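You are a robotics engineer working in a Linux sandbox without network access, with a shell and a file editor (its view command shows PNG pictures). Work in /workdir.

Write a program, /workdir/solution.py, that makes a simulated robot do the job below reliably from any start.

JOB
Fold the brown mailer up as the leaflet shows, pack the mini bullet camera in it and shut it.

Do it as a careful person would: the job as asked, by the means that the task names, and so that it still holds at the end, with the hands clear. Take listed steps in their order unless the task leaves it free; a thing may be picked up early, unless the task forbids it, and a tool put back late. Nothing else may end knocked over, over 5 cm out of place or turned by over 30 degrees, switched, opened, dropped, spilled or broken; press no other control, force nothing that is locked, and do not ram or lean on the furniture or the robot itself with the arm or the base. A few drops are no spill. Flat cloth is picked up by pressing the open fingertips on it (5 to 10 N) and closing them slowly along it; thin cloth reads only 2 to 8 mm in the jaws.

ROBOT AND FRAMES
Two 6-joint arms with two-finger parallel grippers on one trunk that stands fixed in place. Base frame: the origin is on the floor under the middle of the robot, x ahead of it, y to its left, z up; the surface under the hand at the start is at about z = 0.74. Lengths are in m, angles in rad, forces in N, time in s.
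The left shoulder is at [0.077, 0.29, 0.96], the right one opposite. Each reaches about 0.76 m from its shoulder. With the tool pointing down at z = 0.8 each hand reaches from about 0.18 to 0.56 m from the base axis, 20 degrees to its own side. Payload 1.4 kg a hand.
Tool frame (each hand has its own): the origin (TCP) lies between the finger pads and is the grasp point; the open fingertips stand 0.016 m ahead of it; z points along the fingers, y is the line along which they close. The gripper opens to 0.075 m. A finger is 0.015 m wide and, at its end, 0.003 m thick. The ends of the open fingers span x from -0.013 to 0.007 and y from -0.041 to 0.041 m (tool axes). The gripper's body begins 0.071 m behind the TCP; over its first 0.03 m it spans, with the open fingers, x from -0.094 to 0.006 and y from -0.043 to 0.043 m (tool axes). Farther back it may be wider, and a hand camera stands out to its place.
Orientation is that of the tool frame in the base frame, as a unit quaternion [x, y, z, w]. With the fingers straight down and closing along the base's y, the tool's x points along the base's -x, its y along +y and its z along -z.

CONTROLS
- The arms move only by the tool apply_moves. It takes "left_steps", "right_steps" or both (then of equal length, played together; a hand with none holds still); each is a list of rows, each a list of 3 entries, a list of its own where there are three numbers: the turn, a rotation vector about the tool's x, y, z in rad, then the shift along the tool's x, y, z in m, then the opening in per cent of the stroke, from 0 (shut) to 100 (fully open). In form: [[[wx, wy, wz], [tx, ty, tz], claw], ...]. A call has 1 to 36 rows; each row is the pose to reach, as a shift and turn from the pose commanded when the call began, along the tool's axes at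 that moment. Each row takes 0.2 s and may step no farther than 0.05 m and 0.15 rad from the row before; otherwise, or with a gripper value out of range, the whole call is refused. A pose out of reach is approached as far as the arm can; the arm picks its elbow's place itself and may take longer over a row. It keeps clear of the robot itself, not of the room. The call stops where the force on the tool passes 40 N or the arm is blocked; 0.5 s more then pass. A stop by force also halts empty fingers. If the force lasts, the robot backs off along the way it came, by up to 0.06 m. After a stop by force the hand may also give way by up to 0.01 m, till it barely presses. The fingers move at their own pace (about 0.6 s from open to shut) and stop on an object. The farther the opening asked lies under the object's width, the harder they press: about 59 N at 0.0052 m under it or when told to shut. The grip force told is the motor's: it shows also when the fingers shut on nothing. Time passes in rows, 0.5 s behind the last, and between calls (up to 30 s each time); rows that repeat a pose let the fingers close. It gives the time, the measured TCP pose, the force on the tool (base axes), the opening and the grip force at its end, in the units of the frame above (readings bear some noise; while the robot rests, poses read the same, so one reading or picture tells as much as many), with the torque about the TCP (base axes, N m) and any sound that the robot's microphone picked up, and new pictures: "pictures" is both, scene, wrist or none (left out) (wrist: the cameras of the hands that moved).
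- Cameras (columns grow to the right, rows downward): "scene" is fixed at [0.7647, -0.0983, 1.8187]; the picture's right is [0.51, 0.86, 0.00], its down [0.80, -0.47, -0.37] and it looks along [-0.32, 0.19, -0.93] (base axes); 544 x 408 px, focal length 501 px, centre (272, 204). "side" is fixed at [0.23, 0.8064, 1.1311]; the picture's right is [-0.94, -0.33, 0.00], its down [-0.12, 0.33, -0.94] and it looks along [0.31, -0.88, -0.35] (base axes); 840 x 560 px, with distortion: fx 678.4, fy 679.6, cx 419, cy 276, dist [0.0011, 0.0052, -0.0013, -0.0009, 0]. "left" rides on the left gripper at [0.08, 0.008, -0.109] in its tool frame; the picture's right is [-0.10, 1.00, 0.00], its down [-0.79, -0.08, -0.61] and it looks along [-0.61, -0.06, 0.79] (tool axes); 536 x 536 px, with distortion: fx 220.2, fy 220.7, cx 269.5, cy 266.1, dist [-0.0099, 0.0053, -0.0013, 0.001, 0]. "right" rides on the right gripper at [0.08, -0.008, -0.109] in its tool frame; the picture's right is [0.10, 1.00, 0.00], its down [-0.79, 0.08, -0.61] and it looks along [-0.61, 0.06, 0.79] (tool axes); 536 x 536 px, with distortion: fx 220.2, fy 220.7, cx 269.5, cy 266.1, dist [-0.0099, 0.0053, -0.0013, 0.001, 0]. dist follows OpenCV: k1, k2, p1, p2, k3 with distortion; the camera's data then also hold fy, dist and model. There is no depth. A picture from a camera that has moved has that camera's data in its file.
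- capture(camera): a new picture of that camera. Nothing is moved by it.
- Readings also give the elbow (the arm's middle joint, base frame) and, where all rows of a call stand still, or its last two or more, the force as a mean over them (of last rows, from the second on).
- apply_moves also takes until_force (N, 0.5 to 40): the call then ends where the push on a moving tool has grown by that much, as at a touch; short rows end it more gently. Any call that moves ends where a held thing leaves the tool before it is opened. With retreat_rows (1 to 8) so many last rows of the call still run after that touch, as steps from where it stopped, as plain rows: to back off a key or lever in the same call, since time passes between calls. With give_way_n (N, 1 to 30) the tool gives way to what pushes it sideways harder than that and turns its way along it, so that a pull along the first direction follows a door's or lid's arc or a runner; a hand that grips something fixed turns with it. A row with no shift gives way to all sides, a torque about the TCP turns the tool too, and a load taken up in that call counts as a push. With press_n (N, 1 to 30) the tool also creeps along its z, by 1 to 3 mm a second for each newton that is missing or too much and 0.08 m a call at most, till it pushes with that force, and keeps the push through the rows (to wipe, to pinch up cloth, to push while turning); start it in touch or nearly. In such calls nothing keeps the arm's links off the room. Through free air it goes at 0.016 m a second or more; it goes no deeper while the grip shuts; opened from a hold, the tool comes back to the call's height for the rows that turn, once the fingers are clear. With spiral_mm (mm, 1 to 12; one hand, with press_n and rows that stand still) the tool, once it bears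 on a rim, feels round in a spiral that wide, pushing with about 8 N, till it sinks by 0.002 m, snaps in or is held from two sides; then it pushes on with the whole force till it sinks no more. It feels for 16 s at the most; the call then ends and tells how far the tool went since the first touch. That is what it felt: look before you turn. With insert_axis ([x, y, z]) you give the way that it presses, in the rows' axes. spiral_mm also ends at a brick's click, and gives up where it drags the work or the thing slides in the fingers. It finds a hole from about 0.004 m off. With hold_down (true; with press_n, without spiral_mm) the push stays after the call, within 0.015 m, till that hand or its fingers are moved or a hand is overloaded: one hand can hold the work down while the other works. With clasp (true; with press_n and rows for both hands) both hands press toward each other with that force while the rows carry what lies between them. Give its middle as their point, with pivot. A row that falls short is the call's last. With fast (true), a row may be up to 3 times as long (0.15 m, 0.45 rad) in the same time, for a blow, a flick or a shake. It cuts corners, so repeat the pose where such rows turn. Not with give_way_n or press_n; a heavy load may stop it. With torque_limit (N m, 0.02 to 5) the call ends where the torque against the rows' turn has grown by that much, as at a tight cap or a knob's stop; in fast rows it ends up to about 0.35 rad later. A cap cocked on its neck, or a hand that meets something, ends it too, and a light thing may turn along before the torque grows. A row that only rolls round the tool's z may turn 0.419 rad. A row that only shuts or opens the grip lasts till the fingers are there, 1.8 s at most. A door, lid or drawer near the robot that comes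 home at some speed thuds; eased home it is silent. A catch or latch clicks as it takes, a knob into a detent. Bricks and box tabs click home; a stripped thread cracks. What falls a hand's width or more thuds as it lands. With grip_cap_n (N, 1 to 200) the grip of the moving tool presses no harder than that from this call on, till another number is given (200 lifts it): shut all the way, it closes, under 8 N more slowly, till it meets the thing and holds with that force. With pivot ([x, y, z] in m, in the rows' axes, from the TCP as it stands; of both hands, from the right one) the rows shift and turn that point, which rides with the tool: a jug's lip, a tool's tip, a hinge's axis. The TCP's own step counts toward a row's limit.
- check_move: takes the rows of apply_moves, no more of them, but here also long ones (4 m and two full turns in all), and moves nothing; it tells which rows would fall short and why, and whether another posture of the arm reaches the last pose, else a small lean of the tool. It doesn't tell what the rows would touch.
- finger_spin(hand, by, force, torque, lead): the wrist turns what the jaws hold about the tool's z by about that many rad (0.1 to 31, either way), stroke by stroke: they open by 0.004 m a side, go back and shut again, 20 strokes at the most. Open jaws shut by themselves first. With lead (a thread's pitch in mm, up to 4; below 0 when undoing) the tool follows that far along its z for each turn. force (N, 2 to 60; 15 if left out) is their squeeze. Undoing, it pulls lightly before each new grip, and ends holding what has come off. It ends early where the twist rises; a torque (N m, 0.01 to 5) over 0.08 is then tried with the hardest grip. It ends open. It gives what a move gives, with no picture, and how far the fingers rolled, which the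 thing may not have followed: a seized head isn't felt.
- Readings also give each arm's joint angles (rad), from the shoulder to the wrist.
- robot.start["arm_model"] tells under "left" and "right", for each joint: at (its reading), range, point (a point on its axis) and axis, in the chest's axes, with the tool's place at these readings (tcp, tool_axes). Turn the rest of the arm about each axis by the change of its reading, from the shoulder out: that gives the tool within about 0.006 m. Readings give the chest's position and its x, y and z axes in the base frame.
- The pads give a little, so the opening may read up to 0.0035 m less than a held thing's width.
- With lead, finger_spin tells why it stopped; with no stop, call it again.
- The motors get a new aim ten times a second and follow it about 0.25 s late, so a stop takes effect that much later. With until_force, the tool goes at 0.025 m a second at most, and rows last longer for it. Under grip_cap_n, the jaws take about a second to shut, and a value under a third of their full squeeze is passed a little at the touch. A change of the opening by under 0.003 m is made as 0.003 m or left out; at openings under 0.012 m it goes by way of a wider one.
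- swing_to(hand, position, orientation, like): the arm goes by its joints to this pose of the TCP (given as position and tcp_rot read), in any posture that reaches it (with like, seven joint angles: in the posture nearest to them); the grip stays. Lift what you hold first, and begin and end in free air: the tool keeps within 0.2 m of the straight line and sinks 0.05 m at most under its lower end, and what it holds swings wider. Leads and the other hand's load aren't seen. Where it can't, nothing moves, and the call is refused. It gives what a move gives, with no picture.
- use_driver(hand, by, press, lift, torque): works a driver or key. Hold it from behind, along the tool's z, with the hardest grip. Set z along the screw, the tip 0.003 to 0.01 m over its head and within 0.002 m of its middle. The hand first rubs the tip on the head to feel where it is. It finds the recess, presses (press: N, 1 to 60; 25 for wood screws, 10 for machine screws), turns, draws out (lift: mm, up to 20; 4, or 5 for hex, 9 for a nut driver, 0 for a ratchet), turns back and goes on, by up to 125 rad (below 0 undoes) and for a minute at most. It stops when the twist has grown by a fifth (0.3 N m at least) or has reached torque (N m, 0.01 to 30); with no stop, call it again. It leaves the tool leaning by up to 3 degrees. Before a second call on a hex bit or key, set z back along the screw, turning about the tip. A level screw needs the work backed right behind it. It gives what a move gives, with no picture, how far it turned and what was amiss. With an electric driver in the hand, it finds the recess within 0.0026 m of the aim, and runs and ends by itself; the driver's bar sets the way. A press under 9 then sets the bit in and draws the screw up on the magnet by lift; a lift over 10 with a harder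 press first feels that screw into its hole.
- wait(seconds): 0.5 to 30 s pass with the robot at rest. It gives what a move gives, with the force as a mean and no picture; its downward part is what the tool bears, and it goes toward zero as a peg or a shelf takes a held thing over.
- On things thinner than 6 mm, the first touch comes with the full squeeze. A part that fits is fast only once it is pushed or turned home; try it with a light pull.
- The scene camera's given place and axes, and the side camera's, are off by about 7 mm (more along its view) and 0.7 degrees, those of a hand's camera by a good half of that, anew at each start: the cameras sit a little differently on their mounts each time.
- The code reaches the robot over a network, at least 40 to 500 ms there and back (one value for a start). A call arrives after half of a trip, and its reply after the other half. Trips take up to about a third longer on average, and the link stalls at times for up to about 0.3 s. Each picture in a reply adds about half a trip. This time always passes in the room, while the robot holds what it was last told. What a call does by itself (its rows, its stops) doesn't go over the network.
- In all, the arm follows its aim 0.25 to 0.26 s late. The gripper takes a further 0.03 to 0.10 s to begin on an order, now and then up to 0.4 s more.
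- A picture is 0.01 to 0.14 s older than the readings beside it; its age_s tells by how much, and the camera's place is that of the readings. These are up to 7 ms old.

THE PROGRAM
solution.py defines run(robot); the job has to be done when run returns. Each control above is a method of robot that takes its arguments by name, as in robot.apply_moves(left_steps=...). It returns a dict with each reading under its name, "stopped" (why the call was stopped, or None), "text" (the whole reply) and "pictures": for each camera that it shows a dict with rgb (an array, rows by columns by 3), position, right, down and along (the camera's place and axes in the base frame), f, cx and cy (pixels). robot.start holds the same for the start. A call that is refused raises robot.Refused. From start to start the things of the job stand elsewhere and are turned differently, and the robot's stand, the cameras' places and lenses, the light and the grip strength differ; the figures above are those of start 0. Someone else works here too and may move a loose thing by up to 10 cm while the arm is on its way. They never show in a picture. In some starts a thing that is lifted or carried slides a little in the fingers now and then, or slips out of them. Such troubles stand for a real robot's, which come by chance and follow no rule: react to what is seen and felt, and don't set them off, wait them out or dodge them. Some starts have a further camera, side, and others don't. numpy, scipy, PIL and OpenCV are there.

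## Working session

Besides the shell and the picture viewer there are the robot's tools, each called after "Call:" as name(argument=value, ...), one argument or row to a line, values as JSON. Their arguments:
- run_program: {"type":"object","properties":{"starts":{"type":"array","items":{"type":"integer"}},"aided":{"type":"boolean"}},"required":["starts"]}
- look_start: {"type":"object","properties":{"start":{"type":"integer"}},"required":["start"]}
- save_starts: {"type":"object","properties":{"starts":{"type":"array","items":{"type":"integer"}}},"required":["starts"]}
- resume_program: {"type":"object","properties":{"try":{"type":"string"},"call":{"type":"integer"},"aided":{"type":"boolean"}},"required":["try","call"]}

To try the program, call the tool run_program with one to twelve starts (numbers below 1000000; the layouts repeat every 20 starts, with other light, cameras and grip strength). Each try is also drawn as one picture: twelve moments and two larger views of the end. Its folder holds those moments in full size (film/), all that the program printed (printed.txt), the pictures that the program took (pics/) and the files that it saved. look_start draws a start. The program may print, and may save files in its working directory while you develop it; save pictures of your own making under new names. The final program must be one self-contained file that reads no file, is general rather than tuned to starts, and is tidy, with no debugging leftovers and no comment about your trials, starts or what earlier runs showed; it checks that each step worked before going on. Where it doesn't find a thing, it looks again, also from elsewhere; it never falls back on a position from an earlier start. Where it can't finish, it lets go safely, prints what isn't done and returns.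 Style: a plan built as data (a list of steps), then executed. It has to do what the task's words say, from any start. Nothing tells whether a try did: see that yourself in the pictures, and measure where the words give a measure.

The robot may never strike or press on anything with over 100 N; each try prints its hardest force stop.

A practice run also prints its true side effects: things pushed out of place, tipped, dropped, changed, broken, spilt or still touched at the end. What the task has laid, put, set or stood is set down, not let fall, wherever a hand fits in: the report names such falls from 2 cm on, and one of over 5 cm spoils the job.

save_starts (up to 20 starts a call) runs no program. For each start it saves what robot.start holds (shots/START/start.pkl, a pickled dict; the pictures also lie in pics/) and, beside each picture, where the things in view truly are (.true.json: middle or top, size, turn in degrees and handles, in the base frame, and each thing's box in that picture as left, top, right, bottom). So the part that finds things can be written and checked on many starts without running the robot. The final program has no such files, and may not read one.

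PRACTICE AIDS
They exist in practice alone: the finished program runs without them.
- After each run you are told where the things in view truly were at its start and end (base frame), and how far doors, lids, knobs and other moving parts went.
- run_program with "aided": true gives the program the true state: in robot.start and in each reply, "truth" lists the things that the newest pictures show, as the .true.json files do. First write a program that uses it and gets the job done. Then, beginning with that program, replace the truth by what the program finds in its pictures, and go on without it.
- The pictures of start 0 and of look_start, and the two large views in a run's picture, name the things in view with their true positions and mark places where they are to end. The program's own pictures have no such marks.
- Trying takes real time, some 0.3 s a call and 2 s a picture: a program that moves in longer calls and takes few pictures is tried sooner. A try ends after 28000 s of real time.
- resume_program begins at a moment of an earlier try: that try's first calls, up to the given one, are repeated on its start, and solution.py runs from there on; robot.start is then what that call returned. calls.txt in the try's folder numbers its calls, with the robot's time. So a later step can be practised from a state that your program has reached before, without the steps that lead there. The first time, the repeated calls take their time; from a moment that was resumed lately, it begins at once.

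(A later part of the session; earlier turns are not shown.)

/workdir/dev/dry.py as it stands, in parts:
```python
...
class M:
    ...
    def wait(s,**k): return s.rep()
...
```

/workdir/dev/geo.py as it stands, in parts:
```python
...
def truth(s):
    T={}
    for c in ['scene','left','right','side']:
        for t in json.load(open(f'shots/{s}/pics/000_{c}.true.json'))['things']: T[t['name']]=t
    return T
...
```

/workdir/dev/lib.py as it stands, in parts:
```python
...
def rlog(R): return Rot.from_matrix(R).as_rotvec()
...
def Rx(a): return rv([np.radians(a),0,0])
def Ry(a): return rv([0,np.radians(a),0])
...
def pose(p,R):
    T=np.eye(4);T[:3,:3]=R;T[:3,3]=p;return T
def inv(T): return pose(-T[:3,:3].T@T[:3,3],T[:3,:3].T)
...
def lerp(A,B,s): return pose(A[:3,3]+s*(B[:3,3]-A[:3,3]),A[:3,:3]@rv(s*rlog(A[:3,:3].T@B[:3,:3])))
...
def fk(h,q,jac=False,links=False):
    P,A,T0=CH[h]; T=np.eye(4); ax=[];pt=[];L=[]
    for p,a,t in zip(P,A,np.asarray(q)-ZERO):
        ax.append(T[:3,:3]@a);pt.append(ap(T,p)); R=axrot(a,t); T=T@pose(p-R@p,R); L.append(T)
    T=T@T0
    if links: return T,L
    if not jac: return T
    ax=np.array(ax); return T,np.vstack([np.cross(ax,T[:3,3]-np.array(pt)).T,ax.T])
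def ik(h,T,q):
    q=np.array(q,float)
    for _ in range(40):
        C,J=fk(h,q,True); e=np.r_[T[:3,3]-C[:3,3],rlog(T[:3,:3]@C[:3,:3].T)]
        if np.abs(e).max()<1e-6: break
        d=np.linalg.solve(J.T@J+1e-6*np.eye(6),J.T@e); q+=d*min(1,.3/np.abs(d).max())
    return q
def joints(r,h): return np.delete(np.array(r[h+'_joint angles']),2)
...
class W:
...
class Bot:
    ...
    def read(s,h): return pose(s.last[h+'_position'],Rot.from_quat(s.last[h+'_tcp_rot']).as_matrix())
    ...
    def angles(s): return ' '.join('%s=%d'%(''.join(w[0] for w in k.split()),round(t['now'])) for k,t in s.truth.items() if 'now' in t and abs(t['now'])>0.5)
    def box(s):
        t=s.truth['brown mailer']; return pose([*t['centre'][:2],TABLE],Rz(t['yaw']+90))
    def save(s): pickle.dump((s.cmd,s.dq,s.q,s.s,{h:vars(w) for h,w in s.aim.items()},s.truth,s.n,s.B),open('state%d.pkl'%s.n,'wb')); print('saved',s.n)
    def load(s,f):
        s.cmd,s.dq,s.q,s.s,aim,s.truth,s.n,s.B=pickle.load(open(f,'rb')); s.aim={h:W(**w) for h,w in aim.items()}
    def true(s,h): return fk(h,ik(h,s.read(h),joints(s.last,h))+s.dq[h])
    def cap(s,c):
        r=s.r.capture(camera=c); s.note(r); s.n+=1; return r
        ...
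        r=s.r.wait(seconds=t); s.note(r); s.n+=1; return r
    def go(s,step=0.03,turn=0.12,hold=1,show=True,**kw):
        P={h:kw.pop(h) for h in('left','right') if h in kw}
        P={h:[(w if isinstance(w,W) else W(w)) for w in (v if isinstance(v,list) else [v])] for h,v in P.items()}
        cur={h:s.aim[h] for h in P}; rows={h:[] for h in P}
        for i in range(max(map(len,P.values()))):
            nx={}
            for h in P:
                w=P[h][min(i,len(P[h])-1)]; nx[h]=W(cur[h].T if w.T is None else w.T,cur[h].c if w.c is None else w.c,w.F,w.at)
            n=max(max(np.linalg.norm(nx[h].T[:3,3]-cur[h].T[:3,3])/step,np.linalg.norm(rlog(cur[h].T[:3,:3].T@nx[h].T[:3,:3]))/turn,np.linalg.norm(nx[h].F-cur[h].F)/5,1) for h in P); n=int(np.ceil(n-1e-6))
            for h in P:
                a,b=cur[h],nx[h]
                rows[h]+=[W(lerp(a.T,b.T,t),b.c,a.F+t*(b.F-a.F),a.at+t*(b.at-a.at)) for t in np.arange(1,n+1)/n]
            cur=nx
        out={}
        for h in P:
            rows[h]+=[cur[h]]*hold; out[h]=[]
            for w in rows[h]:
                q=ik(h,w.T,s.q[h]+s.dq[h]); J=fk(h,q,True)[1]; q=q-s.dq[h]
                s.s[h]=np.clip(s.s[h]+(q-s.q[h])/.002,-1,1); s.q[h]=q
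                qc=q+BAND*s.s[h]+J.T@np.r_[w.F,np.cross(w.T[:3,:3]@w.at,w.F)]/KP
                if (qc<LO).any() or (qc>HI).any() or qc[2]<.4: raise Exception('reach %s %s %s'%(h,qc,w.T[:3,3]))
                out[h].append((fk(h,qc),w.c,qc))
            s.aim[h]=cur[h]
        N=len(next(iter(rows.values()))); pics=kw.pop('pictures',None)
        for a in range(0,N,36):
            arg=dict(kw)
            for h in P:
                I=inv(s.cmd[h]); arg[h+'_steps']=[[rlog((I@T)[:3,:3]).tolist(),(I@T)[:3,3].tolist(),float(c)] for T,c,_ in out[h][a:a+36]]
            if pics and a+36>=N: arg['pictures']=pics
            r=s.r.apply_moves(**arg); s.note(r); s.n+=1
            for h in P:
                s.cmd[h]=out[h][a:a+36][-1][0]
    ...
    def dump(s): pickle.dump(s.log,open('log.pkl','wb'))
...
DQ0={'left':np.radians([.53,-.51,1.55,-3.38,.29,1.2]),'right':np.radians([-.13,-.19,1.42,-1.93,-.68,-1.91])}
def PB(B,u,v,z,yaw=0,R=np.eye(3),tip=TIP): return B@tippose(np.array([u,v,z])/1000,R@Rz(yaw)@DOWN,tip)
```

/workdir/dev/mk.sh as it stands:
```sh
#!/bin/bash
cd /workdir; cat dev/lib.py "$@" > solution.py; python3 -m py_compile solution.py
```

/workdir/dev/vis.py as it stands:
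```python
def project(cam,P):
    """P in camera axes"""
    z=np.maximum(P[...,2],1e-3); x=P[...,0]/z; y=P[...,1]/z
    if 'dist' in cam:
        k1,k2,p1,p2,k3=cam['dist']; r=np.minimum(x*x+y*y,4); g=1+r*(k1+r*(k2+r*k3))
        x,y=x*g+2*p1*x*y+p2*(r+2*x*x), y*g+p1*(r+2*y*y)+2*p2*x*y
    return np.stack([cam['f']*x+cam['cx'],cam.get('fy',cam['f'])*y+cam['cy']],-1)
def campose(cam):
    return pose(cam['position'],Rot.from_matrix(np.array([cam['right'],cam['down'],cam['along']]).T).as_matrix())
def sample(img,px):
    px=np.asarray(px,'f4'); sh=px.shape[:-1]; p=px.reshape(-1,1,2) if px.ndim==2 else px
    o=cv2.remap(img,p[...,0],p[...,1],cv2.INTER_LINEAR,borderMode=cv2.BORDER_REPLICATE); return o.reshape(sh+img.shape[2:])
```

Call:
resume_program(
  try="016_start0",
  call=11,
  aided=true,
)

```text
start 0: the program ran to its end; ended at 50 s after 12 calls; force stops 0; side effects: mailer is still touched; mailer front is still touched; picture: runs/018_start0/film.png
truly, at the start (base frame, m): brown mailer middle [0.401, 0.1, 0.741], turned -80.0 degrees; mini bullet camera middle [0.537, -0.235, 0.761], turned 145.0 degrees; brown mailer inside top [0.405, 0.101, 0.743], turned -80.0 degrees; brown mailer front wall middle [0.319, 0.086, 0.741], turned to 0.0 degrees (shut 90.0, open 0.0); brown mailer left front ear middle [0.301, 0.199, 0.741], turned to -0.0 degrees (shut 90.0, open 0.0); brown mailer left outer wall middle [0.38, 0.221, 0.741], turned to -0.0 degrees (shut 90.0, open 0.0); brown mailer right front ear middle [0.339, -0.025, 0.741], turned to -0.0 degrees (shut 90.0, open 0.0); brown mailer left wall top middle [0.375, 0.253, 0.741], turned to 0.0 degrees (shut 90.0, open 0.0); brown mailer back wall middle [0.483, 0.114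, 0.741], turned to -0.0 degrees (shut 90.0, open 0.0); brown mailer left inner wall middle [0.369, 0.284, 0.741], turned to 0.0 degrees (shut 90.0, open 0.0); brown mailer right outer wall middle [0.421, -0.02, 0.741], turned to -0.0 degrees (shut 90.0, open 0.0); brown mailer left back ear middle [0.462, 0.226, 0.741], turned to 0.0 degrees (shut 90.0, open 0.0); brown mailer right wall top middle [0.427, -0.052, 0.741], turned to 0.0 degrees (shut 90.0, open 0.0); brown mailer right back ear middle [0.5, 0.002, 0.741], turned to 0.0 degrees (shut 90.0, open 0.0); brown mailer right inner wall middle [0.432, -0.084, 0.741], turned to 0.0 degrees (shut 90.0, open 0.0); brown mailer lid middle [0.563, 0.128, 0.741], turned to -0.0 degrees (shut 90.0, open 0.0)
truly, at the end (base frame, m): brown mailer middle [0.402, 0.096, 0.742], turned -80.0 degrees; mini bullet camera middle [0.537, -0.235, 0.761], turned 145.0 degrees; brown mailer inside top [0.406, 0.097, 0.743], turned -80.0 degrees; brown mailer front wall middle [0.324, 0.082, 0.756], turned to 30.3 degrees (shut 90.0, open 0.0); brown mailer left front ear middle [0.305, 0.194, 0.755], turned to 0.0 degrees (shut 90.0, open 0.0); brown mailer left outer wall middle [0.38, 0.217, 0.742], turned to 0.0 degrees (shut 90.0, open 0.0); brown mailer left wall top middle [0.374, 0.249, 0.742], turned to 0.0 degrees (shut 90.0, open 0.0); brown mailer left inner wall middle [0.369, 0.28, 0.742], turned to 0.0 degrees (shut 90.0, open 0.0); brown mailer right front ear middle [0.346, -0.029, 0.755], turned to 0.0 degrees (shut 90.0, open 0.0); brown mailer back wall middle [0.484, 0.111, 0.742], turned to 0.0 degrees (shut 90.0, open 0.0); brown mailer left back ear middle [0.462, 0.223, 0.742], turned to 0.0 degrees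 (shut 90.0, open 0.0); brown mailer right outer wall middle [0.424, -0.024, 0.742], turned to 0.0 degrees (shut 90.0, open 0.0); brown mailer right wall top middle [0.429, -0.056, 0.742], turned to -0.0 degrees (shut 90.0, open 0.0); brown mailer right back ear middle [0.502, -0.001, 0.742], turned to 0.0 degrees (shut 90.0, open 0.0); brown mailer left lid wing middle [0.546, 0.227, 0.742], turned to 0.0 degrees (shut 90.0, open 0.0); brown mailer lid middle [0.564, 0.126, 0.742], turned to -0.0 degrees (shut 90.0, open 0.0)
truly, parts that move: brown mailer front wall turns from 90 (shut) to 0 (open) degrees: 0 at the start, 0 to 58.3 on the way, 30.3 at the end; brown mailer left front ear turns from 90 (shut) to 0 (open) degrees: -0 at the start, -0 to -0 on the way, 0 at the end; brown mailer left outer wall turns from 90 (shut) to 0 (open) degrees: -0 at the start, -0 to -0 on the way, 0 at the end; brown mailer right front ear turns from 90 (shut) to 0 (open) degrees: -0 at the start, -0 to -0 on the way, 0 at the end; brown mailer left wall top turns from 90 (shut) to 0 (open) degrees: 0 at the start, 0 to 0 on the way, 0 at the end; brown mailer back wall turns from 90 (shut) to 0 (open) degrees: -0 at the start, -0 to -0 on the way, 0 at the end; brown mailer left inner wall turns from 90 (shut) to 0 (open) degrees: 0 at the start, 0 to 0 on the way, 0 at the end; brown mailer right outer wall turns from 90 (shut) to 0 (open) degrees: -0 at the start, -0 to -0 on the way, 0 at the end
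12 l tip -56 48 1 | err 0 3 -2 r 1 -0 -1 | F -5 3 14 | w 53.8 g 11 fw=45 box -6 0 0
13 l tip -51 46 3 | err -4 1 -0 r 1 1 -0 | F -3 2 3 | w 74.5 g 0 fw=18 box -0 -2 0
14 l tip -80 44 68 | err -0 -1 -2 r 0 0 -0 | F 3 -2 -1 | w 74.9 g 0 fw=18 box -0 -2 0
saved 14
15 l tip -51 48 -1 | err -7 3 -4 r 1 1 -0 | F -0 1 11 | w 74.9 g 0 fw=18 box 0 0 0
16 l tip -45 48 -1 | err -1 3 -4 r 1 -0 -0 | F -0 0 10 | w 53.8 g 10 fw=18 box -2 -1 0
17 l tip -54 47 -0 | err 1 2 -3 r 1 -0 -0 | F -3 2 13 | w 53.3 g 7 fw=38 box -2 -1 0
18 l tip -52 46 0 | err 2 1 -3 r 0 -1 -0 | F -4 2 15 | w 51.3 g 13 fw=58 box -2 -1 0
19 l tip -52 48 2 | err -9 3 -1 r 1 2 0 | F -3 1 4 | w 74.7 g 0 fw=26 box -2 -1 0
20 l tip -79 44 69 | err -0 -1 -1 r 0 0 -0 | F 3 -2 -0 | w 75.1 g 0 fw=26 box -1 -1 0
saved 20
21 l tip -38 49 -1 | err -8 4 -4 r 1 1 0 | F -0 -0 13 | w 74.9 g 0 fw=26 box 0 0 0
22 l tip -38 48 -2 | err -8 3 -5 r 1 2 -0 | F -2 0 12 | w 49.7 g 7 fw=30 box 2 -1 0
saved 23
```

```bash
cd /workdir
cat > dev/e12.py <<'E'
def run(robot):
    b=Bot(robot,DQ0); b.load('/workdir/runs/018_start0/state20.pkl')
    P=lambda *a,**k:PB(b.B,*a,**k)
    Q=lambda u,z,l:P(u,68,z,-90,Ry(-l))
    R=lambda th,r,l:Q(-54-r*np.cos(np.radians(th))-3*np.sin(np.radians(th)),1.4+r*np.sin(np.radians(th))-3*np.cos(np.radians(th)),l)
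    try:
        b.go(left=[W(Q(-135,60,20),0),Q(-122,14,25)],show=False)
        H=lambda z:P(22,-45,z,0,Rx(25))
        b.go(right=[W(H(90),0),H(12),W(H(3),0,[0,0,-22])])
        b.go(left=[Q(-104,10,35),R(35,42,35),R(50,42,35),R(70,42,35),R(90,42,35)],step=.008,hold=2,pictures='wrist'); b.save()
        for th in (90,115,135,155,175):
            l=35-max(0,th-110)*.4
            b.go(left=[R(min(th,100),42,35),R((th+100)/2 if th>100 else th,42,l),R(th+3,42,l)],step=.008,hold=2,pictures='wrist')
            b.go(left=[R((th+90)/2,42,l),R(90,42,35),R(65,44,35),R(40,46,35)],step=.012,hold=2,pictures='wrist')
        b.save();b.wait(20); b.cap('left'); print(b.angles())
    finally: b.dump()
E
dev/mk.sh dev/e12.py; python3 dev/dry.py
```

```text
dry ok
```

Call:
resume_program(
  try="018_start0",
  call=20,
  aided=true,
)

```text
start 0: the program ran to its end; ended at 105 s after 15 calls; force stops 0; side effects: mailer is still touched; picture: runs/019_start0/film.png
truly, at the start (base frame, m): brown mailer middle [0.401, 0.1, 0.741], turned -80.0 degrees; mini bullet camera middle [0.537, -0.235, 0.761], turned 145.0 degrees; brown mailer inside top [0.405, 0.101, 0.743], turned -80.0 degrees; brown mailer front wall middle [0.319, 0.086, 0.741], turned to 0.0 degrees (shut 90.0, open 0.0); brown mailer left front ear middle [0.301, 0.199, 0.741], turned to -0.0 degrees (shut 90.0, open 0.0); brown mailer left outer wall middle [0.38, 0.221, 0.741], turned to -0.0 degrees (shut 90.0, open 0.0); brown mailer right front ear middle [0.339, -0.025, 0.741], turned to -0.0 degrees (shut 90.0, open 0.0); brown mailer left wall top middle [0.375, 0.253, 0.741], turned to 0.0 degrees (shut 90.0, open 0.0); brown mailer back wall middle [0.483, 0.114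, 0.741], turned to -0.0 degrees (shut 90.0, open 0.0); brown mailer left inner wall middle [0.369, 0.284, 0.741], turned to 0.0 degrees (shut 90.0, open 0.0); brown mailer right outer wall middle [0.421, -0.02, 0.741], turned to -0.0 degrees (shut 90.0, open 0.0); brown mailer left back ear middle [0.462, 0.226, 0.741], turned to 0.0 degrees (shut 90.0, open 0.0); brown mailer right wall top middle [0.427, -0.052, 0.741], turned to 0.0 degrees (shut 90.0, open 0.0); brown mailer right back ear middle [0.5, 0.002, 0.741], turned to 0.0 degrees (shut 90.0, open 0.0); brown mailer right inner wall middle [0.432, -0.084, 0.741], turned to 0.0 degrees (shut 90.0, open 0.0); brown mailer lid middle [0.563, 0.128, 0.741], turned to -0.0 degrees (shut 90.0, open 0.0)
truly, at the end (base frame, m): brown mailer middle [0.404, 0.104, 0.741], turned -88.0 degrees; mini bullet camera middle [0.537, -0.235, 0.761], turned 145.0 degrees; brown mailer inside top [0.408, 0.104, 0.743], turned -88.0 degrees; brown mailer right outer wall middle [0.408, -0.019, 0.742], turned to 0.1 degrees (shut 90.0, open 0.0); brown mailer front wall middle [0.334, 0.102, 0.765], turned to 56.2 degrees (shut 90.0, open 0.0); brown mailer right back ear middle [0.489, -0.007, 0.742], turned to 0.1 degrees (shut 90.0, open 0.0); brown mailer left front ear middle [0.331, 0.215, 0.764], turned to 0.0 degrees (shut 90.0, open 0.0); brown mailer back wall middle [0.487, 0.107, 0.742], turned to 0.0 degrees (shut 90.0, open 0.0); brown mailer right wall top middle [0.409, -0.051, 0.742], turned to -0.0 degrees (shut 90.0, open 0.0); brown mailer right front ear middle [0.339, -0.012, 0.764], turned to 0.0 degrees (shut 90.0, open 0.0); brown mailer right inner wall middle [0.41, -0.083, 0.742], turned to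 -0.0 degrees (shut 90.0, open 0.0); brown mailer left outer wall middle [0.4, 0.226, 0.742], turned to 0.0 degrees (shut 90.0, open 0.0); brown mailer right lid wing middle [0.573, 0.006, 0.742], turned to 0.0 degrees (shut 90.0, open 0.0); brown mailer lid middle [0.569, 0.109, 0.742], turned to -0.0 degrees (shut 90.0, open 0.0); brown mailer left wall top middle [0.399, 0.259, 0.742], turned to -0.0 degrees (shut 90.0, open 0.0); brown mailer left back ear middle [0.482, 0.22, 0.742], turned to 0.1 degrees (shut 90.0, open 0.0)
truly, parts that move: brown mailer front wall turns from 90 (shut) to 0 (open) degrees: 0 at the start, 0 to 106.7 on the way, 56.2 at the end; brown mailer left front ear turns from 90 (shut) to 0 (open) degrees: -0 at the start, -0 to -0 on the way, 0 at the end; brown mailer left outer wall turns from 90 (shut) to 0 (open) degrees: -0 at the start, -0 to 0.1 on the way, 0 at the end; brown mailer right front ear turns from 90 (shut) to 0 (open) degrees: -0 at the start, -0 to -0 on the way, 0 at the end; brown mailer left wall top turns from 90 (shut) to 0 (open) degrees: 0 at the start, 0 to 0 on the way, -0 at the end; brown mailer back wall turns from 90 (shut) to 0 (open) degrees: -0 at the start, -0 to 0.1 on the way, 0 at the end; brown mailer left inner wall turns from 90 (shut) to 0 (open) degrees: 0 at the start, 0 to 0 on the way, -0 at the end; brown mailer right outer wall turns from 90 (shut) to 0 (open) degrees: -0 at the start, -0 to 0.1 on the way, 0.1 at the end
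22 r tip 15 -53 -4 | err -7 -8 -7 r -2 2 -0 | F 1 -0 23 | w 0.0 g 45 fw=20 box -11 1 1
23 l tip -72 80 33 | err -15 12 -10 r 2 3 -0 | F -5 2 0 | w 0.0 g 31 fw=62 box -3 4 -3
saved 23
24 l tip -70 80 34 | err -15 12 -9 r 3 3 -0 | F -6 3 2 | w 0.0 g 31 fw=65 box -3 4 -3
25 l tip -95 72 25 | err -4 4 -4 r 1 1 -0 | F 0 0 2 | w 0.0 g 31 fw=37 box -3 4 -3
26 l tip -53 75 30 | err -16 7 -10 r 2 4 -1 | F -6 2 2 | w 0.0 g 31 fw=74 box 2 6 -6
27 l tip -92 69 27 | err -1 1 -2 r 0 0 -0 | F 1 -0 2 | w 0.0 g 31 fw=37 box 2 6 -6
28 l tip -43 73 25 | err -18 5 -7 r 1 4 -1 | F -6 2 2 | w 0.0 g 31 fw=85 box 4 5 -7
29 l tip -90 70 27 | err 1 2 -2 r 0 0 -0 | F 0 0 1 | w 0.0 g 31 fw=43 box 4 5 -7
30 l tip -36 72 16 | err -20 4 -4 r 1 4 -0 | F -6 1 3 | w 0.0 g 31 fw=97 box 5 6 -8
31 l tip -92 69 27 | err -0 1 -2 r 0 0 -0 | F 1 -0 1 | w 0.0 g 31 fw=50 box 5 6 -8
32 l tip -35 73 7 | err -23 5 1 r 1 4 -1 | F -7 2 5 | w 0.0 g 31 fw=107 box 5 6 -8
33 l tip -93 69 28 | err -2 1 -1 r 0 0 -0 | F 1 0 2 | w 0.0 g 31 fw=56 box 5 6 -8
saved 33
fw=56
```

```bash
cd /workdir
cat > dev/e13.py <<'E'
def run(robot):
    b=Bot(robot,DQ0); b.load('/workdir/runs/019_start0/state33.pkl'); b.B=b.box()
    P=lambda *a,**k:PB(b.B,*a,**k)
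    Q=lambda u,z,l:P(u,60,z,-90,Ry(-l))
    def R(th,r,l,s=1,F=None):
        t=np.radians(th); n=np.array([np.sin(t),0,np.cos(t)])
        if F is None: F=.4*np.radians(th-max(56,.63*(th-17)))/(r/1000)
        return W(Q(-54-r*np.cos(t)-3*s*n[0],1.4+r*np.sin(t)-3*s*n[2],l),0,b.B[:3,:3]@n*F)
    try:
        b.go(left=[R(56,45,35),R(75,45,35),R(90,45,35),R(105,45,30),R(120,45,25)],step=.008,hold=2,pictures='wrist')
        for th in (140,160,178):
            b.go(left=[R(100,45,30),R(120,45,25),R(135,45,15),R(th,45,5)][2*(th==140):],step=.008,hold=2,pictures='wrist')
            b.go(left=[R(135,45,15),R(120,45,25,F=3),R(100,45,30,F=1),R(80,45,35,F=0),R(60,45,35,F=0)],step=.012,hold=2,pictures='wrist')
        b.save()
        b.go(left=[Q(-90,80,20),Q(-20,80,0),Q(-25,45,0)],show=False)
        for th in (60,30,0):
            b.go(left=[R(t,42,0,-1,-.25*np.radians(95-t)/.045) for t in range(90,th-1,-15)],step=.008,hold=2,pictures='wrist')
            b.go(left=[R(t,42,0,-1,0) for t in range(th,121,15)],step=.012,hold=2,pictures='wrist')
    finally: b.dump()
E
dev/mk.sh dev/e13.py; python3 dev/dry.py
```

```text
dry okROW TOO LONG left 0.1544938663390934 0.021748484155699452
```

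```bash
cd /workdir; sed -i 's#np.linalg.norm(nx\[h\].F-cur\[h\].F)/5,1)#np.linalg.norm(nx[h].F-cur[h].F)/3,1)#; s/def go(s,step=0.03,turn=0.12/def go(s,step=0.03,turn=0.1/' dev/lib.py; dev/mk.sh dev/e13.py; python3 dev/dry.py
```

```text
dry okROW TOO LONG left 0.1544938663390931 0.02174848415569868
```

```bash
cd /workdir; python3 - <<'E'
s=open('dev/lib.py').read()
s=s.replace('''        N=len(next(iter(rows.values())));''','''        i=0
        while i<len(next(iter(out.values()))):
            prev={h:(out[h][i-1][0] if i else s.cmd[h]) for h in P}
            D=[inv(prev[h])@out[h][i][0] for h in P]
            if max(max(np.linalg.norm(d[:3,3])/.048,np.linalg.norm(rlog(d[:3,:3]))/.145) for d in D)>1:
                for h in P: out[h].insert(i,(lerp(prev[h],out[h][i][0],.5),*out[h][i][1:]))
            else: i+=1
        N=i;''')
open('dev/lib.py','w').write(s)
E
dev/mk.sh dev/e13.py; python3 dev/dry.py
```

```text
dry ok
```

Call:
resume_program(
  try="019_start0",
  call=33,
  aided=true,
)

```text
start 0: the program ran to its end; ended at 130 s after 14 calls; force stops 0; side effects: mailer is still touched; mailer front is still touched; picture: runs/020_start0/film.png
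truly, at the start (base frame, m): brown mailer middle [0.401, 0.1, 0.741], turned -80.0 degrees; mini bullet camera middle [0.537, -0.235, 0.761], turned 145.0 degrees; brown mailer inside top [0.405, 0.101, 0.743], turned -80.0 degrees; brown mailer front wall middle [0.319, 0.086, 0.741], turned to 0.0 degrees (shut 90.0, open 0.0); brown mailer left front ear middle [0.301, 0.199, 0.741], turned to -0.0 degrees (shut 90.0, open 0.0); brown mailer left outer wall middle [0.38, 0.221, 0.741], turned to -0.0 degrees (shut 90.0, open 0.0); brown mailer right front ear middle [0.339, -0.025, 0.741], turned to -0.0 degrees (shut 90.0, open 0.0); brown mailer left wall top middle [0.375, 0.253, 0.741], turned to 0.0 degrees (shut 90.0, open 0.0); brown mailer back wall middle [0.483, 0.114, 0.741], turned to -0.0 degrees (shut 90.0, open 0.0); brown mailer left inner wall middle [0.369, 0.284, 0.741], turned to 0.0 degrees (shut 90.0, open 0.0); brown mailer right outer wall middle [0.421, -0.02, 0.741], turned to -0.0 degrees (shut 90.0, open 0.0); brown mailer left back ear middle [0.462, 0.226, 0.741], turned to 0.0 degrees (shut 90.0, open 0.0); brown mailer right wall top middle [0.427, -0.052, 0.741], turned to 0.0 degrees (shut 90.0, open 0.0); brown mailer right back ear middle [0.5, 0.002, 0.741], turned to 0.0 degrees (shut 90.0, open 0.0); brown mailer right inner wall middle [0.432, -0.084, 0.741], turned to 0.0 degrees (shut 90.0, open 0.0); brown mailer lid middle [0.563, 0.128, 0.741], turned to -0.0 degrees (shut 90.0, open 0.0)
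truly, at the end (base frame, m): brown mailer middle [0.404, 0.104, 0.741], turned -88.0 degrees; mini bullet camera middle [0.537, -0.235, 0.761], turned 145.0 degrees; brown mailer inside top [0.408, 0.104, 0.743], turned -88.0 degrees; brown mailer left front ear middle [0.352, 0.216, 0.769], turned to 0.0 degrees (shut 90.0, open 0.0); brown mailer right outer wall middle [0.408, -0.019, 0.742], turned to 0.1 degrees (shut 90.0, open 0.0); brown mailer front wall middle [0.356, 0.102, 0.77], turned to 102.1 degrees (shut 90.0, open 0.0); brown mailer right back ear middle [0.489, -0.007, 0.742], turned to 0.0 degrees (shut 90.0, open 0.0); brown mailer back wall middle [0.487, 0.107, 0.742], turned to 0.0 degrees (shut 90.0, open 0.0); brown mailer right front ear middle [0.36, -0.011, 0.769], turned to 0.0 degrees (shut 90.0, open 0.0); brown mailer left outer wall middle [0.4, 0.226, 0.742], turned to 0.0 degrees (shut 90.0, open 0.0); brown mailer right wall top middle [0.409, -0.051, 0.742], turned to -0.0 degrees (shut 90.0, open 0.0); brown mailer left wall top middle [0.399, 0.259, 0.742], turned to -0.0 degrees (shut 90.0, open 0.0); brown mailer right inner wall middle [0.41, -0.083, 0.742], turned to -0.0 degrees (shut 90.0, open 0.0); brown mailer left inner wall middle [0.398, 0.29, 0.742], turned to -0.0 degrees (shut 90.0, open 0.0); brown mailer right lid wing middle [0.573, 0.006, 0.742], turned to 0.0 degrees (shut 90.0, open 0.0); brown mailer left back ear middle [0.482, 0.22, 0.742], turned to 0.1 degrees (shut 90.0, open 0.0)
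truly, parts that move: brown mailer front wall turns from 90 (shut) to 0 (open) degrees: 0 at the start, 0 to 106.7 on the way, 102.1 at the end; brown mailer left front ear turns from 90 (shut) to 0 (open) degrees: -0 at the start, -0 to -0 on the way, 0 at the end; brown mailer left outer wall turns from 90 (shut) to 0 (open) degrees: -0 at the start, -0 to 0.1 on the way, 0 at the end; brown mailer right front ear turns from 90 (shut) to 0 (open) degrees: -0 at the start, -0 to -0 on the way, 0 at the end; brown mailer left wall top turns from 90 (shut) to 0 (open) degrees: 0 at the start, 0 to 0 on the way, -0 at the end; brown mailer back wall turns from 90 (shut) to 0 (open) degrees: -0 at the start, -0 to 0.1 on the way, 0 at the end; brown mailer left inner wall turns from 90 (shut) to 0 (open) degrees: 0 at the start, 0 to 0 on the way, -0 at the end; brown mailer right outer wall turns from 90 (shut) to 0 (open) degrees: -0 at the start, -0 to 0.1 on the way, 0.1 at the end
34 l tip -6 49 56 | err 29 -11 14 r -3 -7 1 | F -2 1 1 | w 0.0 g 31 fw=56 box 0 0 0
35 l tip 13 50 31 | err 35 -10 -1 r -2 -7 -0 | F -3 2 1 | w 0.0 g 31 fw=56 box 0 0 0
36 l tip -79 61 39 | err 1 1 -0 r 0 -0 0 | F 1 -0 2 | w 0.0 g 31 fw=50 box 0 0 0
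37 l tip -2 56 6 | err 11 -4 -14 r -1 -2 -0 | F -2 1 0 | w 0.0 g 31 fw=50 box 0 0 0
38 l tip -79 61 39 | err -0 1 0 r 0 0 -0 | F 1 -0 1 | w 0.0 g 32 fw=50 box 0 0 0
39 l tip -19 60 -2 | err -10 0 -8 r -0 2 -0 | F -4 1 10 | w 0.0 g 31 fw=50 box 0 0 0
40 l tip -79 61 37 | err -0 1 -2 r 0 0 0 | F 1 1 2 | w 0.0 g 31 fw=49 box 0 0 0
saved 40
42 l tip -92 66 35 | err -20 6 -5 r 1 4 0 | F 4 -1 -1 | w 0.0 g 31 fw=39 box 0 0 0
43 l tip -33 56 34 | err -3 -4 -2 r -1 1 -0 | F -2 1 1 | w 0.0 g 30 fw=44 box 0 0 0
44 l tip -120 69 17 | err -31 9 -8 r 1 6 0 | F 1 0 2 | w 0.0 g 31 fw=44 box 0 0 0
45 l tip -43 61 37 | err -13 1 1 r 1 3 0 | F -5 1 3 | w 0.0 g 31 fw=102 box 0 0 0
46 l tip -112 63 -3 | err -16 3 -8 r -0 4 0 | F -0 0 8 | w 0.0 g 31 fw=57 box 0 0 0
47 l tip -43 60 38 | err -13 -0 2 r -0 3 0 | F -5 0 2 | w 0.0 g 31 fw=102 box 0 0 0
```

```bash
cd /workdir; sed -n 1,22p dev/a4.py; python3 - <<'E'
import pickle,numpy as np
exec(open('/workdir/dev/lib.py').read())
X=[];Y=[]
for f in ('016','018','019','020'):
    for h,qc,r in pickle.load(open('/workdir/runs/%s_start0/log.pkl'%f,'rb')):
        q=joints(r,h); T=pose(r[h+'_position'],Rot.from_quat(r[h+'_tcp_rot']).as_matrix()); q=ik(h,T,q); J=fk(h,q,True)[1]
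        X.append(qc-q); Y.append(-J.T@np.r_[r.get(h+'_mean force',r[h+'_contact_force']),r[h+'_ft_torque']])
X=np.array(X);Y=np.array(Y)
for j in range(6):
    k,c=np.polyfit(X[:,j],Y[:,j],1); print(j,round(k,1),round(c,2),'res',round(np.std(Y[:,j]-k*X[:,j]-c),3),'range',X[:,j].min().round(3),X[:,j].max().round(3))
E
python3 -c "
import json;d=json.load(open('/workdir/start0/pics/000_scene.true.json')) if __import__('os').path.exists('/workdir/start0/pics/000_scene.true.json') else None
import glob;f=glob.glob('/workdir/shots/0/**/*scene.true.json',recursive=True)[0];d=json.load(open(f))
d=d if isinstance(d,list) else d['things']
for t in d[:5]: print(t)"
```

```text
import sys; sys.path.insert(0,'/workdir/dev')
from lib import *
exec(open('/workdir/dev/vis.py').read())
from scipy.optimize import least_squares
half=np.array([(-101,0),(-104,7),(-112,10),(-112,90),(-110,90),(-110,113),(-95,137.5),(-60,137.5),(-57,135),(-57,125),(-55,125),(-55,140),(-55,151),(-50.5,152),(-47,213),(47,213),(50.5,152),(55,151),(55,125),(57,125),(57,135),(60,137.5),(95,137.5),(110,113),(112,90),(118,100),(135,118),(160,131),(193,131),(210,83),(217,82),(217,78),(250,77),(262,72),(267,60),(267,0)])/1000
poly=np.vstack([half,half[::-1][1:-1]*[1,-1]])
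def edgepts(poly,ds=.004):
    P=[];N=[]
    for a,b in zip(poly,np.roll(poly,-1,0)):
        L=np.linalg.norm(b-a)
        if L<.012: continue
        for t in np.arange(.003,L-.003,ds): P.append(a+(b-a)*t/L); N.append(np.array([-(b-a)[1],(b-a)[0]])/L)
    return np.c_[P,np.full(len(P),.0028)],np.c_[N,np.zeros(len(P))]
EP,EN=edgepts(poly)
def feat(rgb):
    f=cv2.GaussianBlur(rgb.astype('f4'),(0,0),.7)+8; return np.log(f[...,0]/f[...,2]),f.mean(2)
def fit(cam,X,radii=(25,15,8,4,3),EP=EP,EN=EN):
    ch,lum=feat(cam['rgb']); H,W=ch.shape
    dark=cv2.dilate((cv2.morphologyEx((lum<70).astype('u1'),cv2.MORPH_OPEN,np.ones((5,5)))),np.ones((7,7)))
    for R in radii:
        p=project(cam,ap(X,EP)); t=project(cam,ap(X,EP+np.cross(EN,[0,0,1])*.001))-p; n=project(cam,ap(X,EP+EN*.001))-p
        nn=np.c_[t[:,1],-t[:,0]]; nn/=np.linalg.norm(nn,axis=1)[:,None]; nn*=np.sign((nn*n).sum(1))[:,None]
0 31.0 -0.08 res 0.176 range -0.02 0.012
1 69.7 -0.3 res 0.805 range -0.02 0.134
2 72.2 -0.15 res 0.426 range -0.029 0.076
3 14.5 -0.06 res 0.428 range -0.243 0.013
4 9.2 -0.05 res 0.169 range -0.089 0.166
5 10.4 -0.0 res 0.053 range -0.047 0.014
{'name': 'brown mailer', 'centre': [0.401, 0.1, 0.741], 'size': [0.186, 0.108, 0.003], 'yaw': -80.0, 'tilt': 0, 'foot_top_z': [0.74, 0.743], 'box': [223, 169, 315, 252]}
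{'name': 'mini bullet camera', 'centre': [0.537, -0.235, 0.761], 'size': [0.042, 0.092, 0.042], 'yaw': 145.0, 'tilt': 0, 'foot_top_z': [0.74, 0.782], 'box': [138, 326, 188, 351]}
{'name': 'brown mailer inside', 'top': [0.405, 0.101, 0.743], 'size': [0.142, 0.081], 'yaw': -80.0}
{'name': 'brown mailer front wall', 'centre': [0.319, 0.086, 0.741], 'moves': 'turns', 'axis': [-0.17, 0.99, 0.0], 'pivot': [0.348, 0.091, 0.741], 'now': 0.0, 'shut_open': [90.0, 0.0], 'box': [208, 153, 283, 216]}
{'name': 'brown mailer left front ear', 'centre': [0.301, 0.199, 0.741], 'handles': [[0.302, 0.217, 0.741]], 'moves': 'turns', 'axis': [0.99, 0.17, 0.0], 'pivot': [0.303, 0.175, 0.741], 'now': -0.0, 'shut_open': [90.0, 0.0], 'box': [268, 146, 297, 169]}
```

View /workdir/dev/leaf.png

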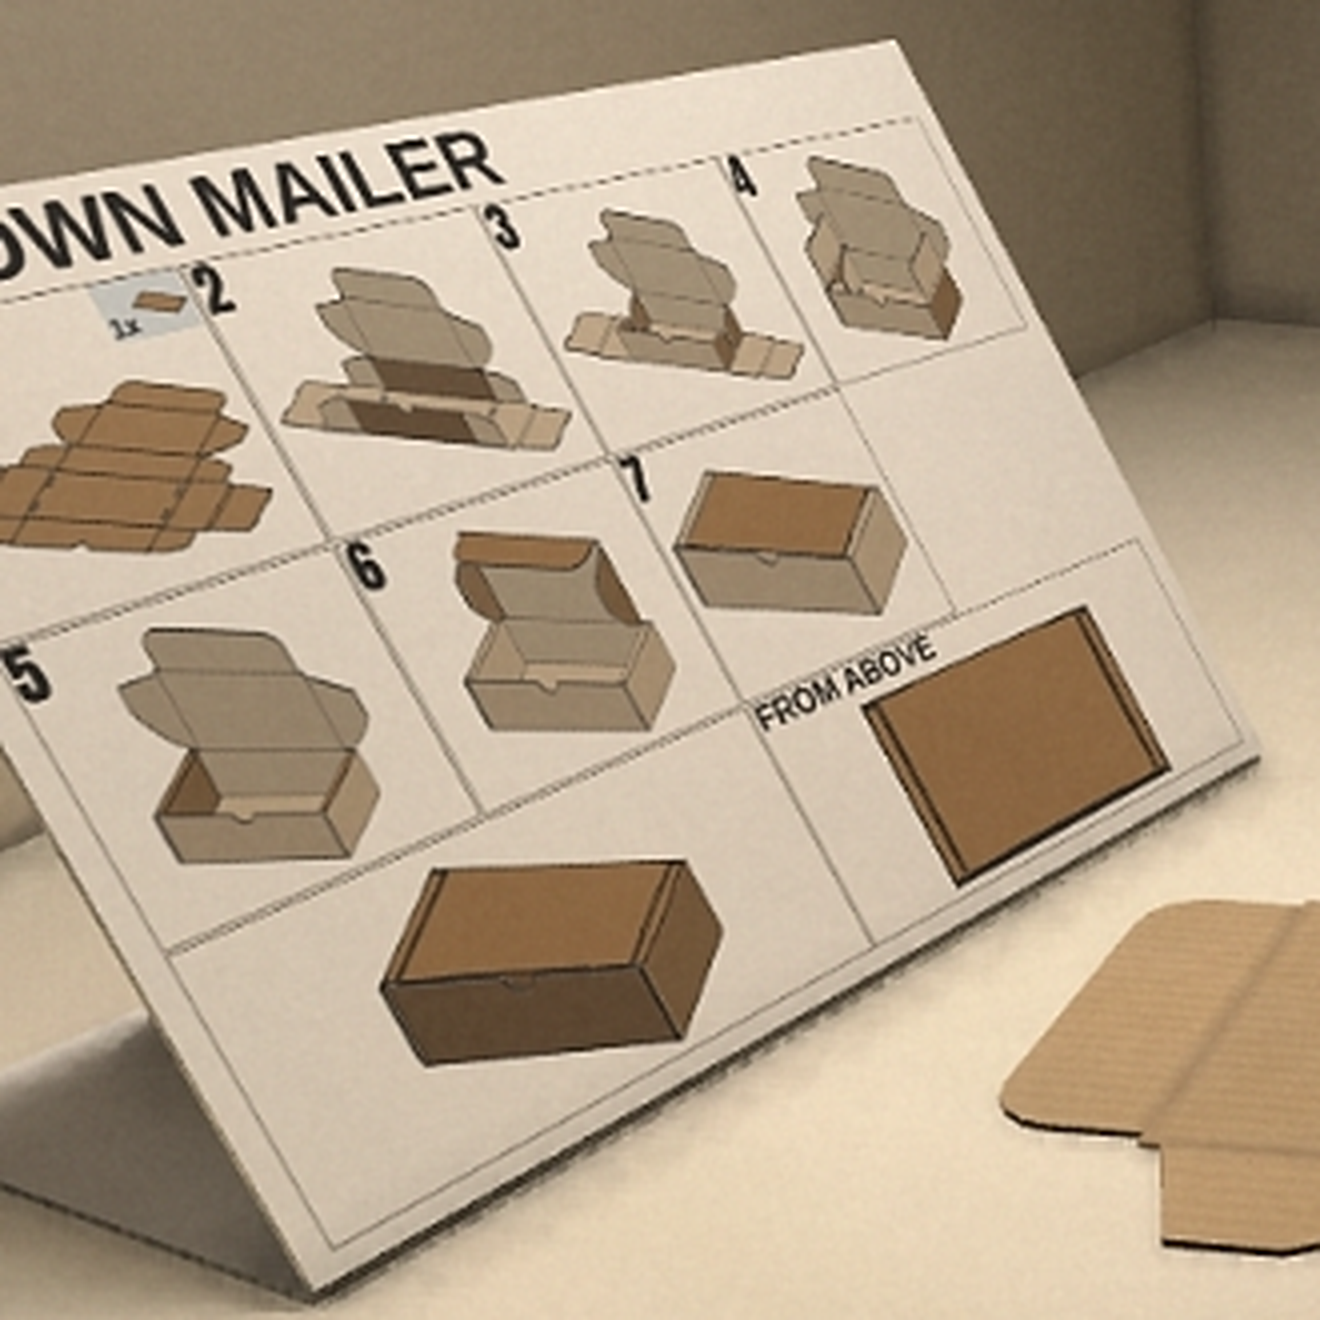

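```bash
cd /workdir; cat > dev/e14.py <<'E'
def run(robot):
    b=Bot(robot,DQ0); b.load('/workdir/runs/019_start0/state33.pkl'); b.B=b.box()
    P=lambda *a,**k:PB(b.B,*a,**k)
    def G(th,r,c=None):
        t=np.radians(th); return W(P(-54-r*np.cos(t),66,1.4+r*np.sin(t),-90,Ry(th-90)),c)
    try:
        b.go(left=[P(-125,66,40,-90,Ry(-35)),G(56,80,30),G(56,22)],step=.015,show=False)
        cur=56
        for th in (46,36,26,110,135,50):
            path=[G(t,22) for t in np.linspace(cur,th,6)]
            b.go(left=W(None,0),hold=4,grip_cap_n=40,show=False)
            b.go(left=path,hold=2,pictures='wrist')
            cur=min(90,b.truth['front wall']['now']*.5+.5*cur) if th<100 else .63*(th-17)
            b.go(left=[G(th,22,45),G((th+cur)/2,28,45),G(cur,28,45)],hold=2,pictures='wrist')
            cur=b.truth['front wall']['now'] or cur
            b.go(left=G(cur,22,45),show=False)
    finally: b.dump()
E
dev/mk.sh dev/e14.py; python3 dev/dry.py
```

```text
Traceback (most recent call last):
  File "/workdir/dev/dry.py", line 26, in <module>
    with contextlib.redirect_stdout(io.StringIO()): G['run'](M())
                                                    ~~~~~~~~^^^^^
  File "<string>", line 137, in run
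  File "<string>", line 93, in go
Exception: reach left [ 0.3684  1.2148  0.9908  1.64    1.2951 -1.2694] [0.3717 0.1719 0.7704]
```

```bash
cd /workdir; sed -i 's/(46,36,26,110,135,50)/(46,36,26,100,115,50)/' dev/e14.py; dev/mk.sh dev/e14.py; python3 dev/dry.py
```

```text
dry ok
```

Call:
resume_program(
  try="019_start0",
  call=33,
  aided=true,
)

```text
start 0: the program crashed; ended at 99 s after 7 calls; force stops 0; side effects: mailer is still touched; mailer front is still touched; picture: runs/021_start0/film.png
truly, at the start (base frame, m): brown mailer middle [0.401, 0.1, 0.741], turned -80.0 degrees; mini bullet camera middle [0.537, -0.235, 0.761], turned 145.0 degrees; brown mailer inside top [0.405, 0.101, 0.743], turned -80.0 degrees; brown mailer front wall middle [0.319, 0.086, 0.741], turned to 0.0 degrees (shut 90.0, open 0.0); brown mailer left front ear middle [0.301, 0.199, 0.741], turned to -0.0 degrees (shut 90.0, open 0.0); brown mailer left outer wall middle [0.38, 0.221, 0.741], turned to -0.0 degrees (shut 90.0, open 0.0); brown mailer right front ear middle [0.339, -0.025, 0.741], turned to -0.0 degrees (shut 90.0, open 0.0); brown mailer left wall top middle [0.375, 0.253, 0.741], turned to 0.0 degrees (shut 90.0, open 0.0); brown mailer back wall middle [0.483, 0.114, 0.741], turned to -0.0 degrees (shut 90.0, open 0.0); brown mailer left inner wall middle [0.369, 0.284, 0.741], turned to 0.0 degrees (shut 90.0, open 0.0); brown mailer right outer wall middle [0.421, -0.02, 0.741], turned to -0.0 degrees (shut 90.0, open 0.0); brown mailer left back ear middle [0.462, 0.226, 0.741], turned to 0.0 degrees (shut 90.0, open 0.0); brown mailer right wall top middle [0.427, -0.052, 0.741], turned to 0.0 degrees (shut 90.0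, open 0.0); brown mailer right back ear middle [0.5, 0.002, 0.741], turned to 0.0 degrees (shut 90.0, open 0.0); brown mailer right inner wall middle [0.432, -0.084, 0.741], turned to 0.0 degrees (shut 90.0, open 0.0); brown mailer lid middle [0.563, 0.128, 0.741], turned to -0.0 degrees (shut 90.0, open 0.0)
truly, at the end (base frame, m): brown mailer middle [0.404, 0.104, 0.741], turned -88.0 degrees; mini bullet camera middle [0.537, -0.235, 0.761], turned 145.0 degrees; brown mailer inside top [0.408, 0.104, 0.743], turned -88.0 degrees; brown mailer left front ear middle [0.325, 0.215, 0.759], turned to 0.0 degrees (shut 90.0, open 0.0); brown mailer right outer wall middle [0.408, -0.019, 0.742], turned to 0.1 degrees (shut 90.0, open 0.0); brown mailer front wall middle [0.328, 0.101, 0.76], turned to 40.3 degrees (shut 90.0, open 0.0); brown mailer right back ear middle [0.49, -0.007, 0.742], turned to 0.1 degrees (shut 90.0, open 0.0); brown mailer back wall middle [0.487, 0.107, 0.742], turned to 0.0 degrees (shut 90.0, open 0.0); brown mailer right wall top middle [0.409, -0.051, 0.742], turned to -0.0 degrees (shut 90.0, open 0.0); brown mailer left outer wall middle [0.4, 0.226, 0.742], turned to 0.0 degrees (shut 90.0, open 0.0); brown mailer right front ear middle [0.333, -0.012, 0.759], turned to 0.0 degrees (shut 90.0, open 0.0); brown mailer left wall top middle [0.399, 0.259, 0.742], turned to -0.0 degrees (shut 90.0, open 0.0); brown mailer right inner wall middle [0.41, -0.083, 0.742], turned to -0.0 degrees (shut 90.0, open 0.0); brown mailer right lid wing middle [0.573, 0.006, 0.742], turned to 0.0 degrees (shut 90.0, open 0.0); brown mailer left inner wall middle [0.398, 0.29, 0.742], turned to -0.0 degrees (shut 90.0, open 0.0); brown mailer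 lid middle [0.568, 0.109, 0.742], turned to -0.0 degrees (shut 90.0, open 0.0)
truly, parts that move: brown mailer front wall turns from 90 (shut) to 0 (open) degrees: 0 at the start, 0 to 56.2 on the way, 40.3 at the end; brown mailer left front ear turns from 90 (shut) to 0 (open) degrees: -0 at the start, -0 to -0 on the way, 0 at the end; brown mailer left outer wall turns from 90 (shut) to 0 (open) degrees: -0 at the start, -0 to 0.1 on the way, 0 at the end; brown mailer right front ear turns from 90 (shut) to 0 (open) degrees: -0 at the start, -0 to -0 on the way, 0 at the end; brown mailer left wall top turns from 90 (shut) to 0 (open) degrees: 0 at the start, 0 to 0 on the way, -0 at the end; brown mailer back wall turns from 90 (shut) to 0 (open) degrees: -0 at the start, -0 to -0 on the way, 0 at the end; brown mailer left inner wall turns from 90 (shut) to 0 (open) degrees: 0 at the start, 0 to 0 on the way, -0 at the end; brown mailer right outer wall turns from 90 (shut) to 0 (open) degrees: -0 at the start, -0 to 0.1 on the way, 0.1 at the end
36 l tip -69 65 18 | err 0 -1 1 r -0 -0 -0 | F 1 0 4 | w 2.3 g 36 fw=46 box 0 0 0
37 l tip -71 66 23 | err 1 -0 0 r 0 0 -0 | F -0 0 -3 | w 33.3 g 0 fw=45 box 0 0 0
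NOTE ["left hand out of reach, approached as far as the arm can: row 6 (row 6: the arm would meet the robot's body; short by 0.003 m and 0.087 rad)"]
Traceback (most recent call last):
  File "solution.py", line 137, in run
    b.go(left=path,hold=2,pictures='wrist')
    ~~~~^^^^^^^^^^^^^^^^^^^^^^^^^^^^^^^^^^^
  File "solution.py", line 115, in go
    if r['stopped'] or 'out of reach' in r['text']: raise Exception('lost command')
                                                    ^^^^^^^^^^^^^^^^^^^^^^^^^^^^^^^
Exception: lost command
```

```bash
cd /workdir; cat > dev/e15.py <<'E'
def run(robot):
    b=Bot(robot,DQ0); b.load('/workdir/runs/019_start0/state33.pkl'); b.B=b.box()
    P=lambda *a,**k:PB(b.B,*a,**k)
    def G(th,r,F=0):
        t=np.radians(th); return W(P(-54-r*np.cos(t)+3*np.sin(t),66,1.4+r*np.sin(t)+1.5*np.cos(t),-90),0,[0,0,-F])
    try:
        b.go(left=[P(-125,66,40,-90,Ry(-35)),P(-120,66,80,-90,Ry(-10)),P(-72,66,70,-90),G(60,35)],step=.015,show=False)
        for th,F in ((35,2),(20,4),(0,12)):
            b.go(left=[G(t,35,F*(56-t)/(56-th)) for t in np.linspace(56,th,5)],hold=3,pictures='wrist')
            b.go(left=[G(t,35) for t in np.linspace(th,75,7)],hold=2,pictures='wrist')
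    finally: b.dump()
E
dev/mk.sh dev/e15.py; python3 dev/dry.py
```

```text
dry ok
```

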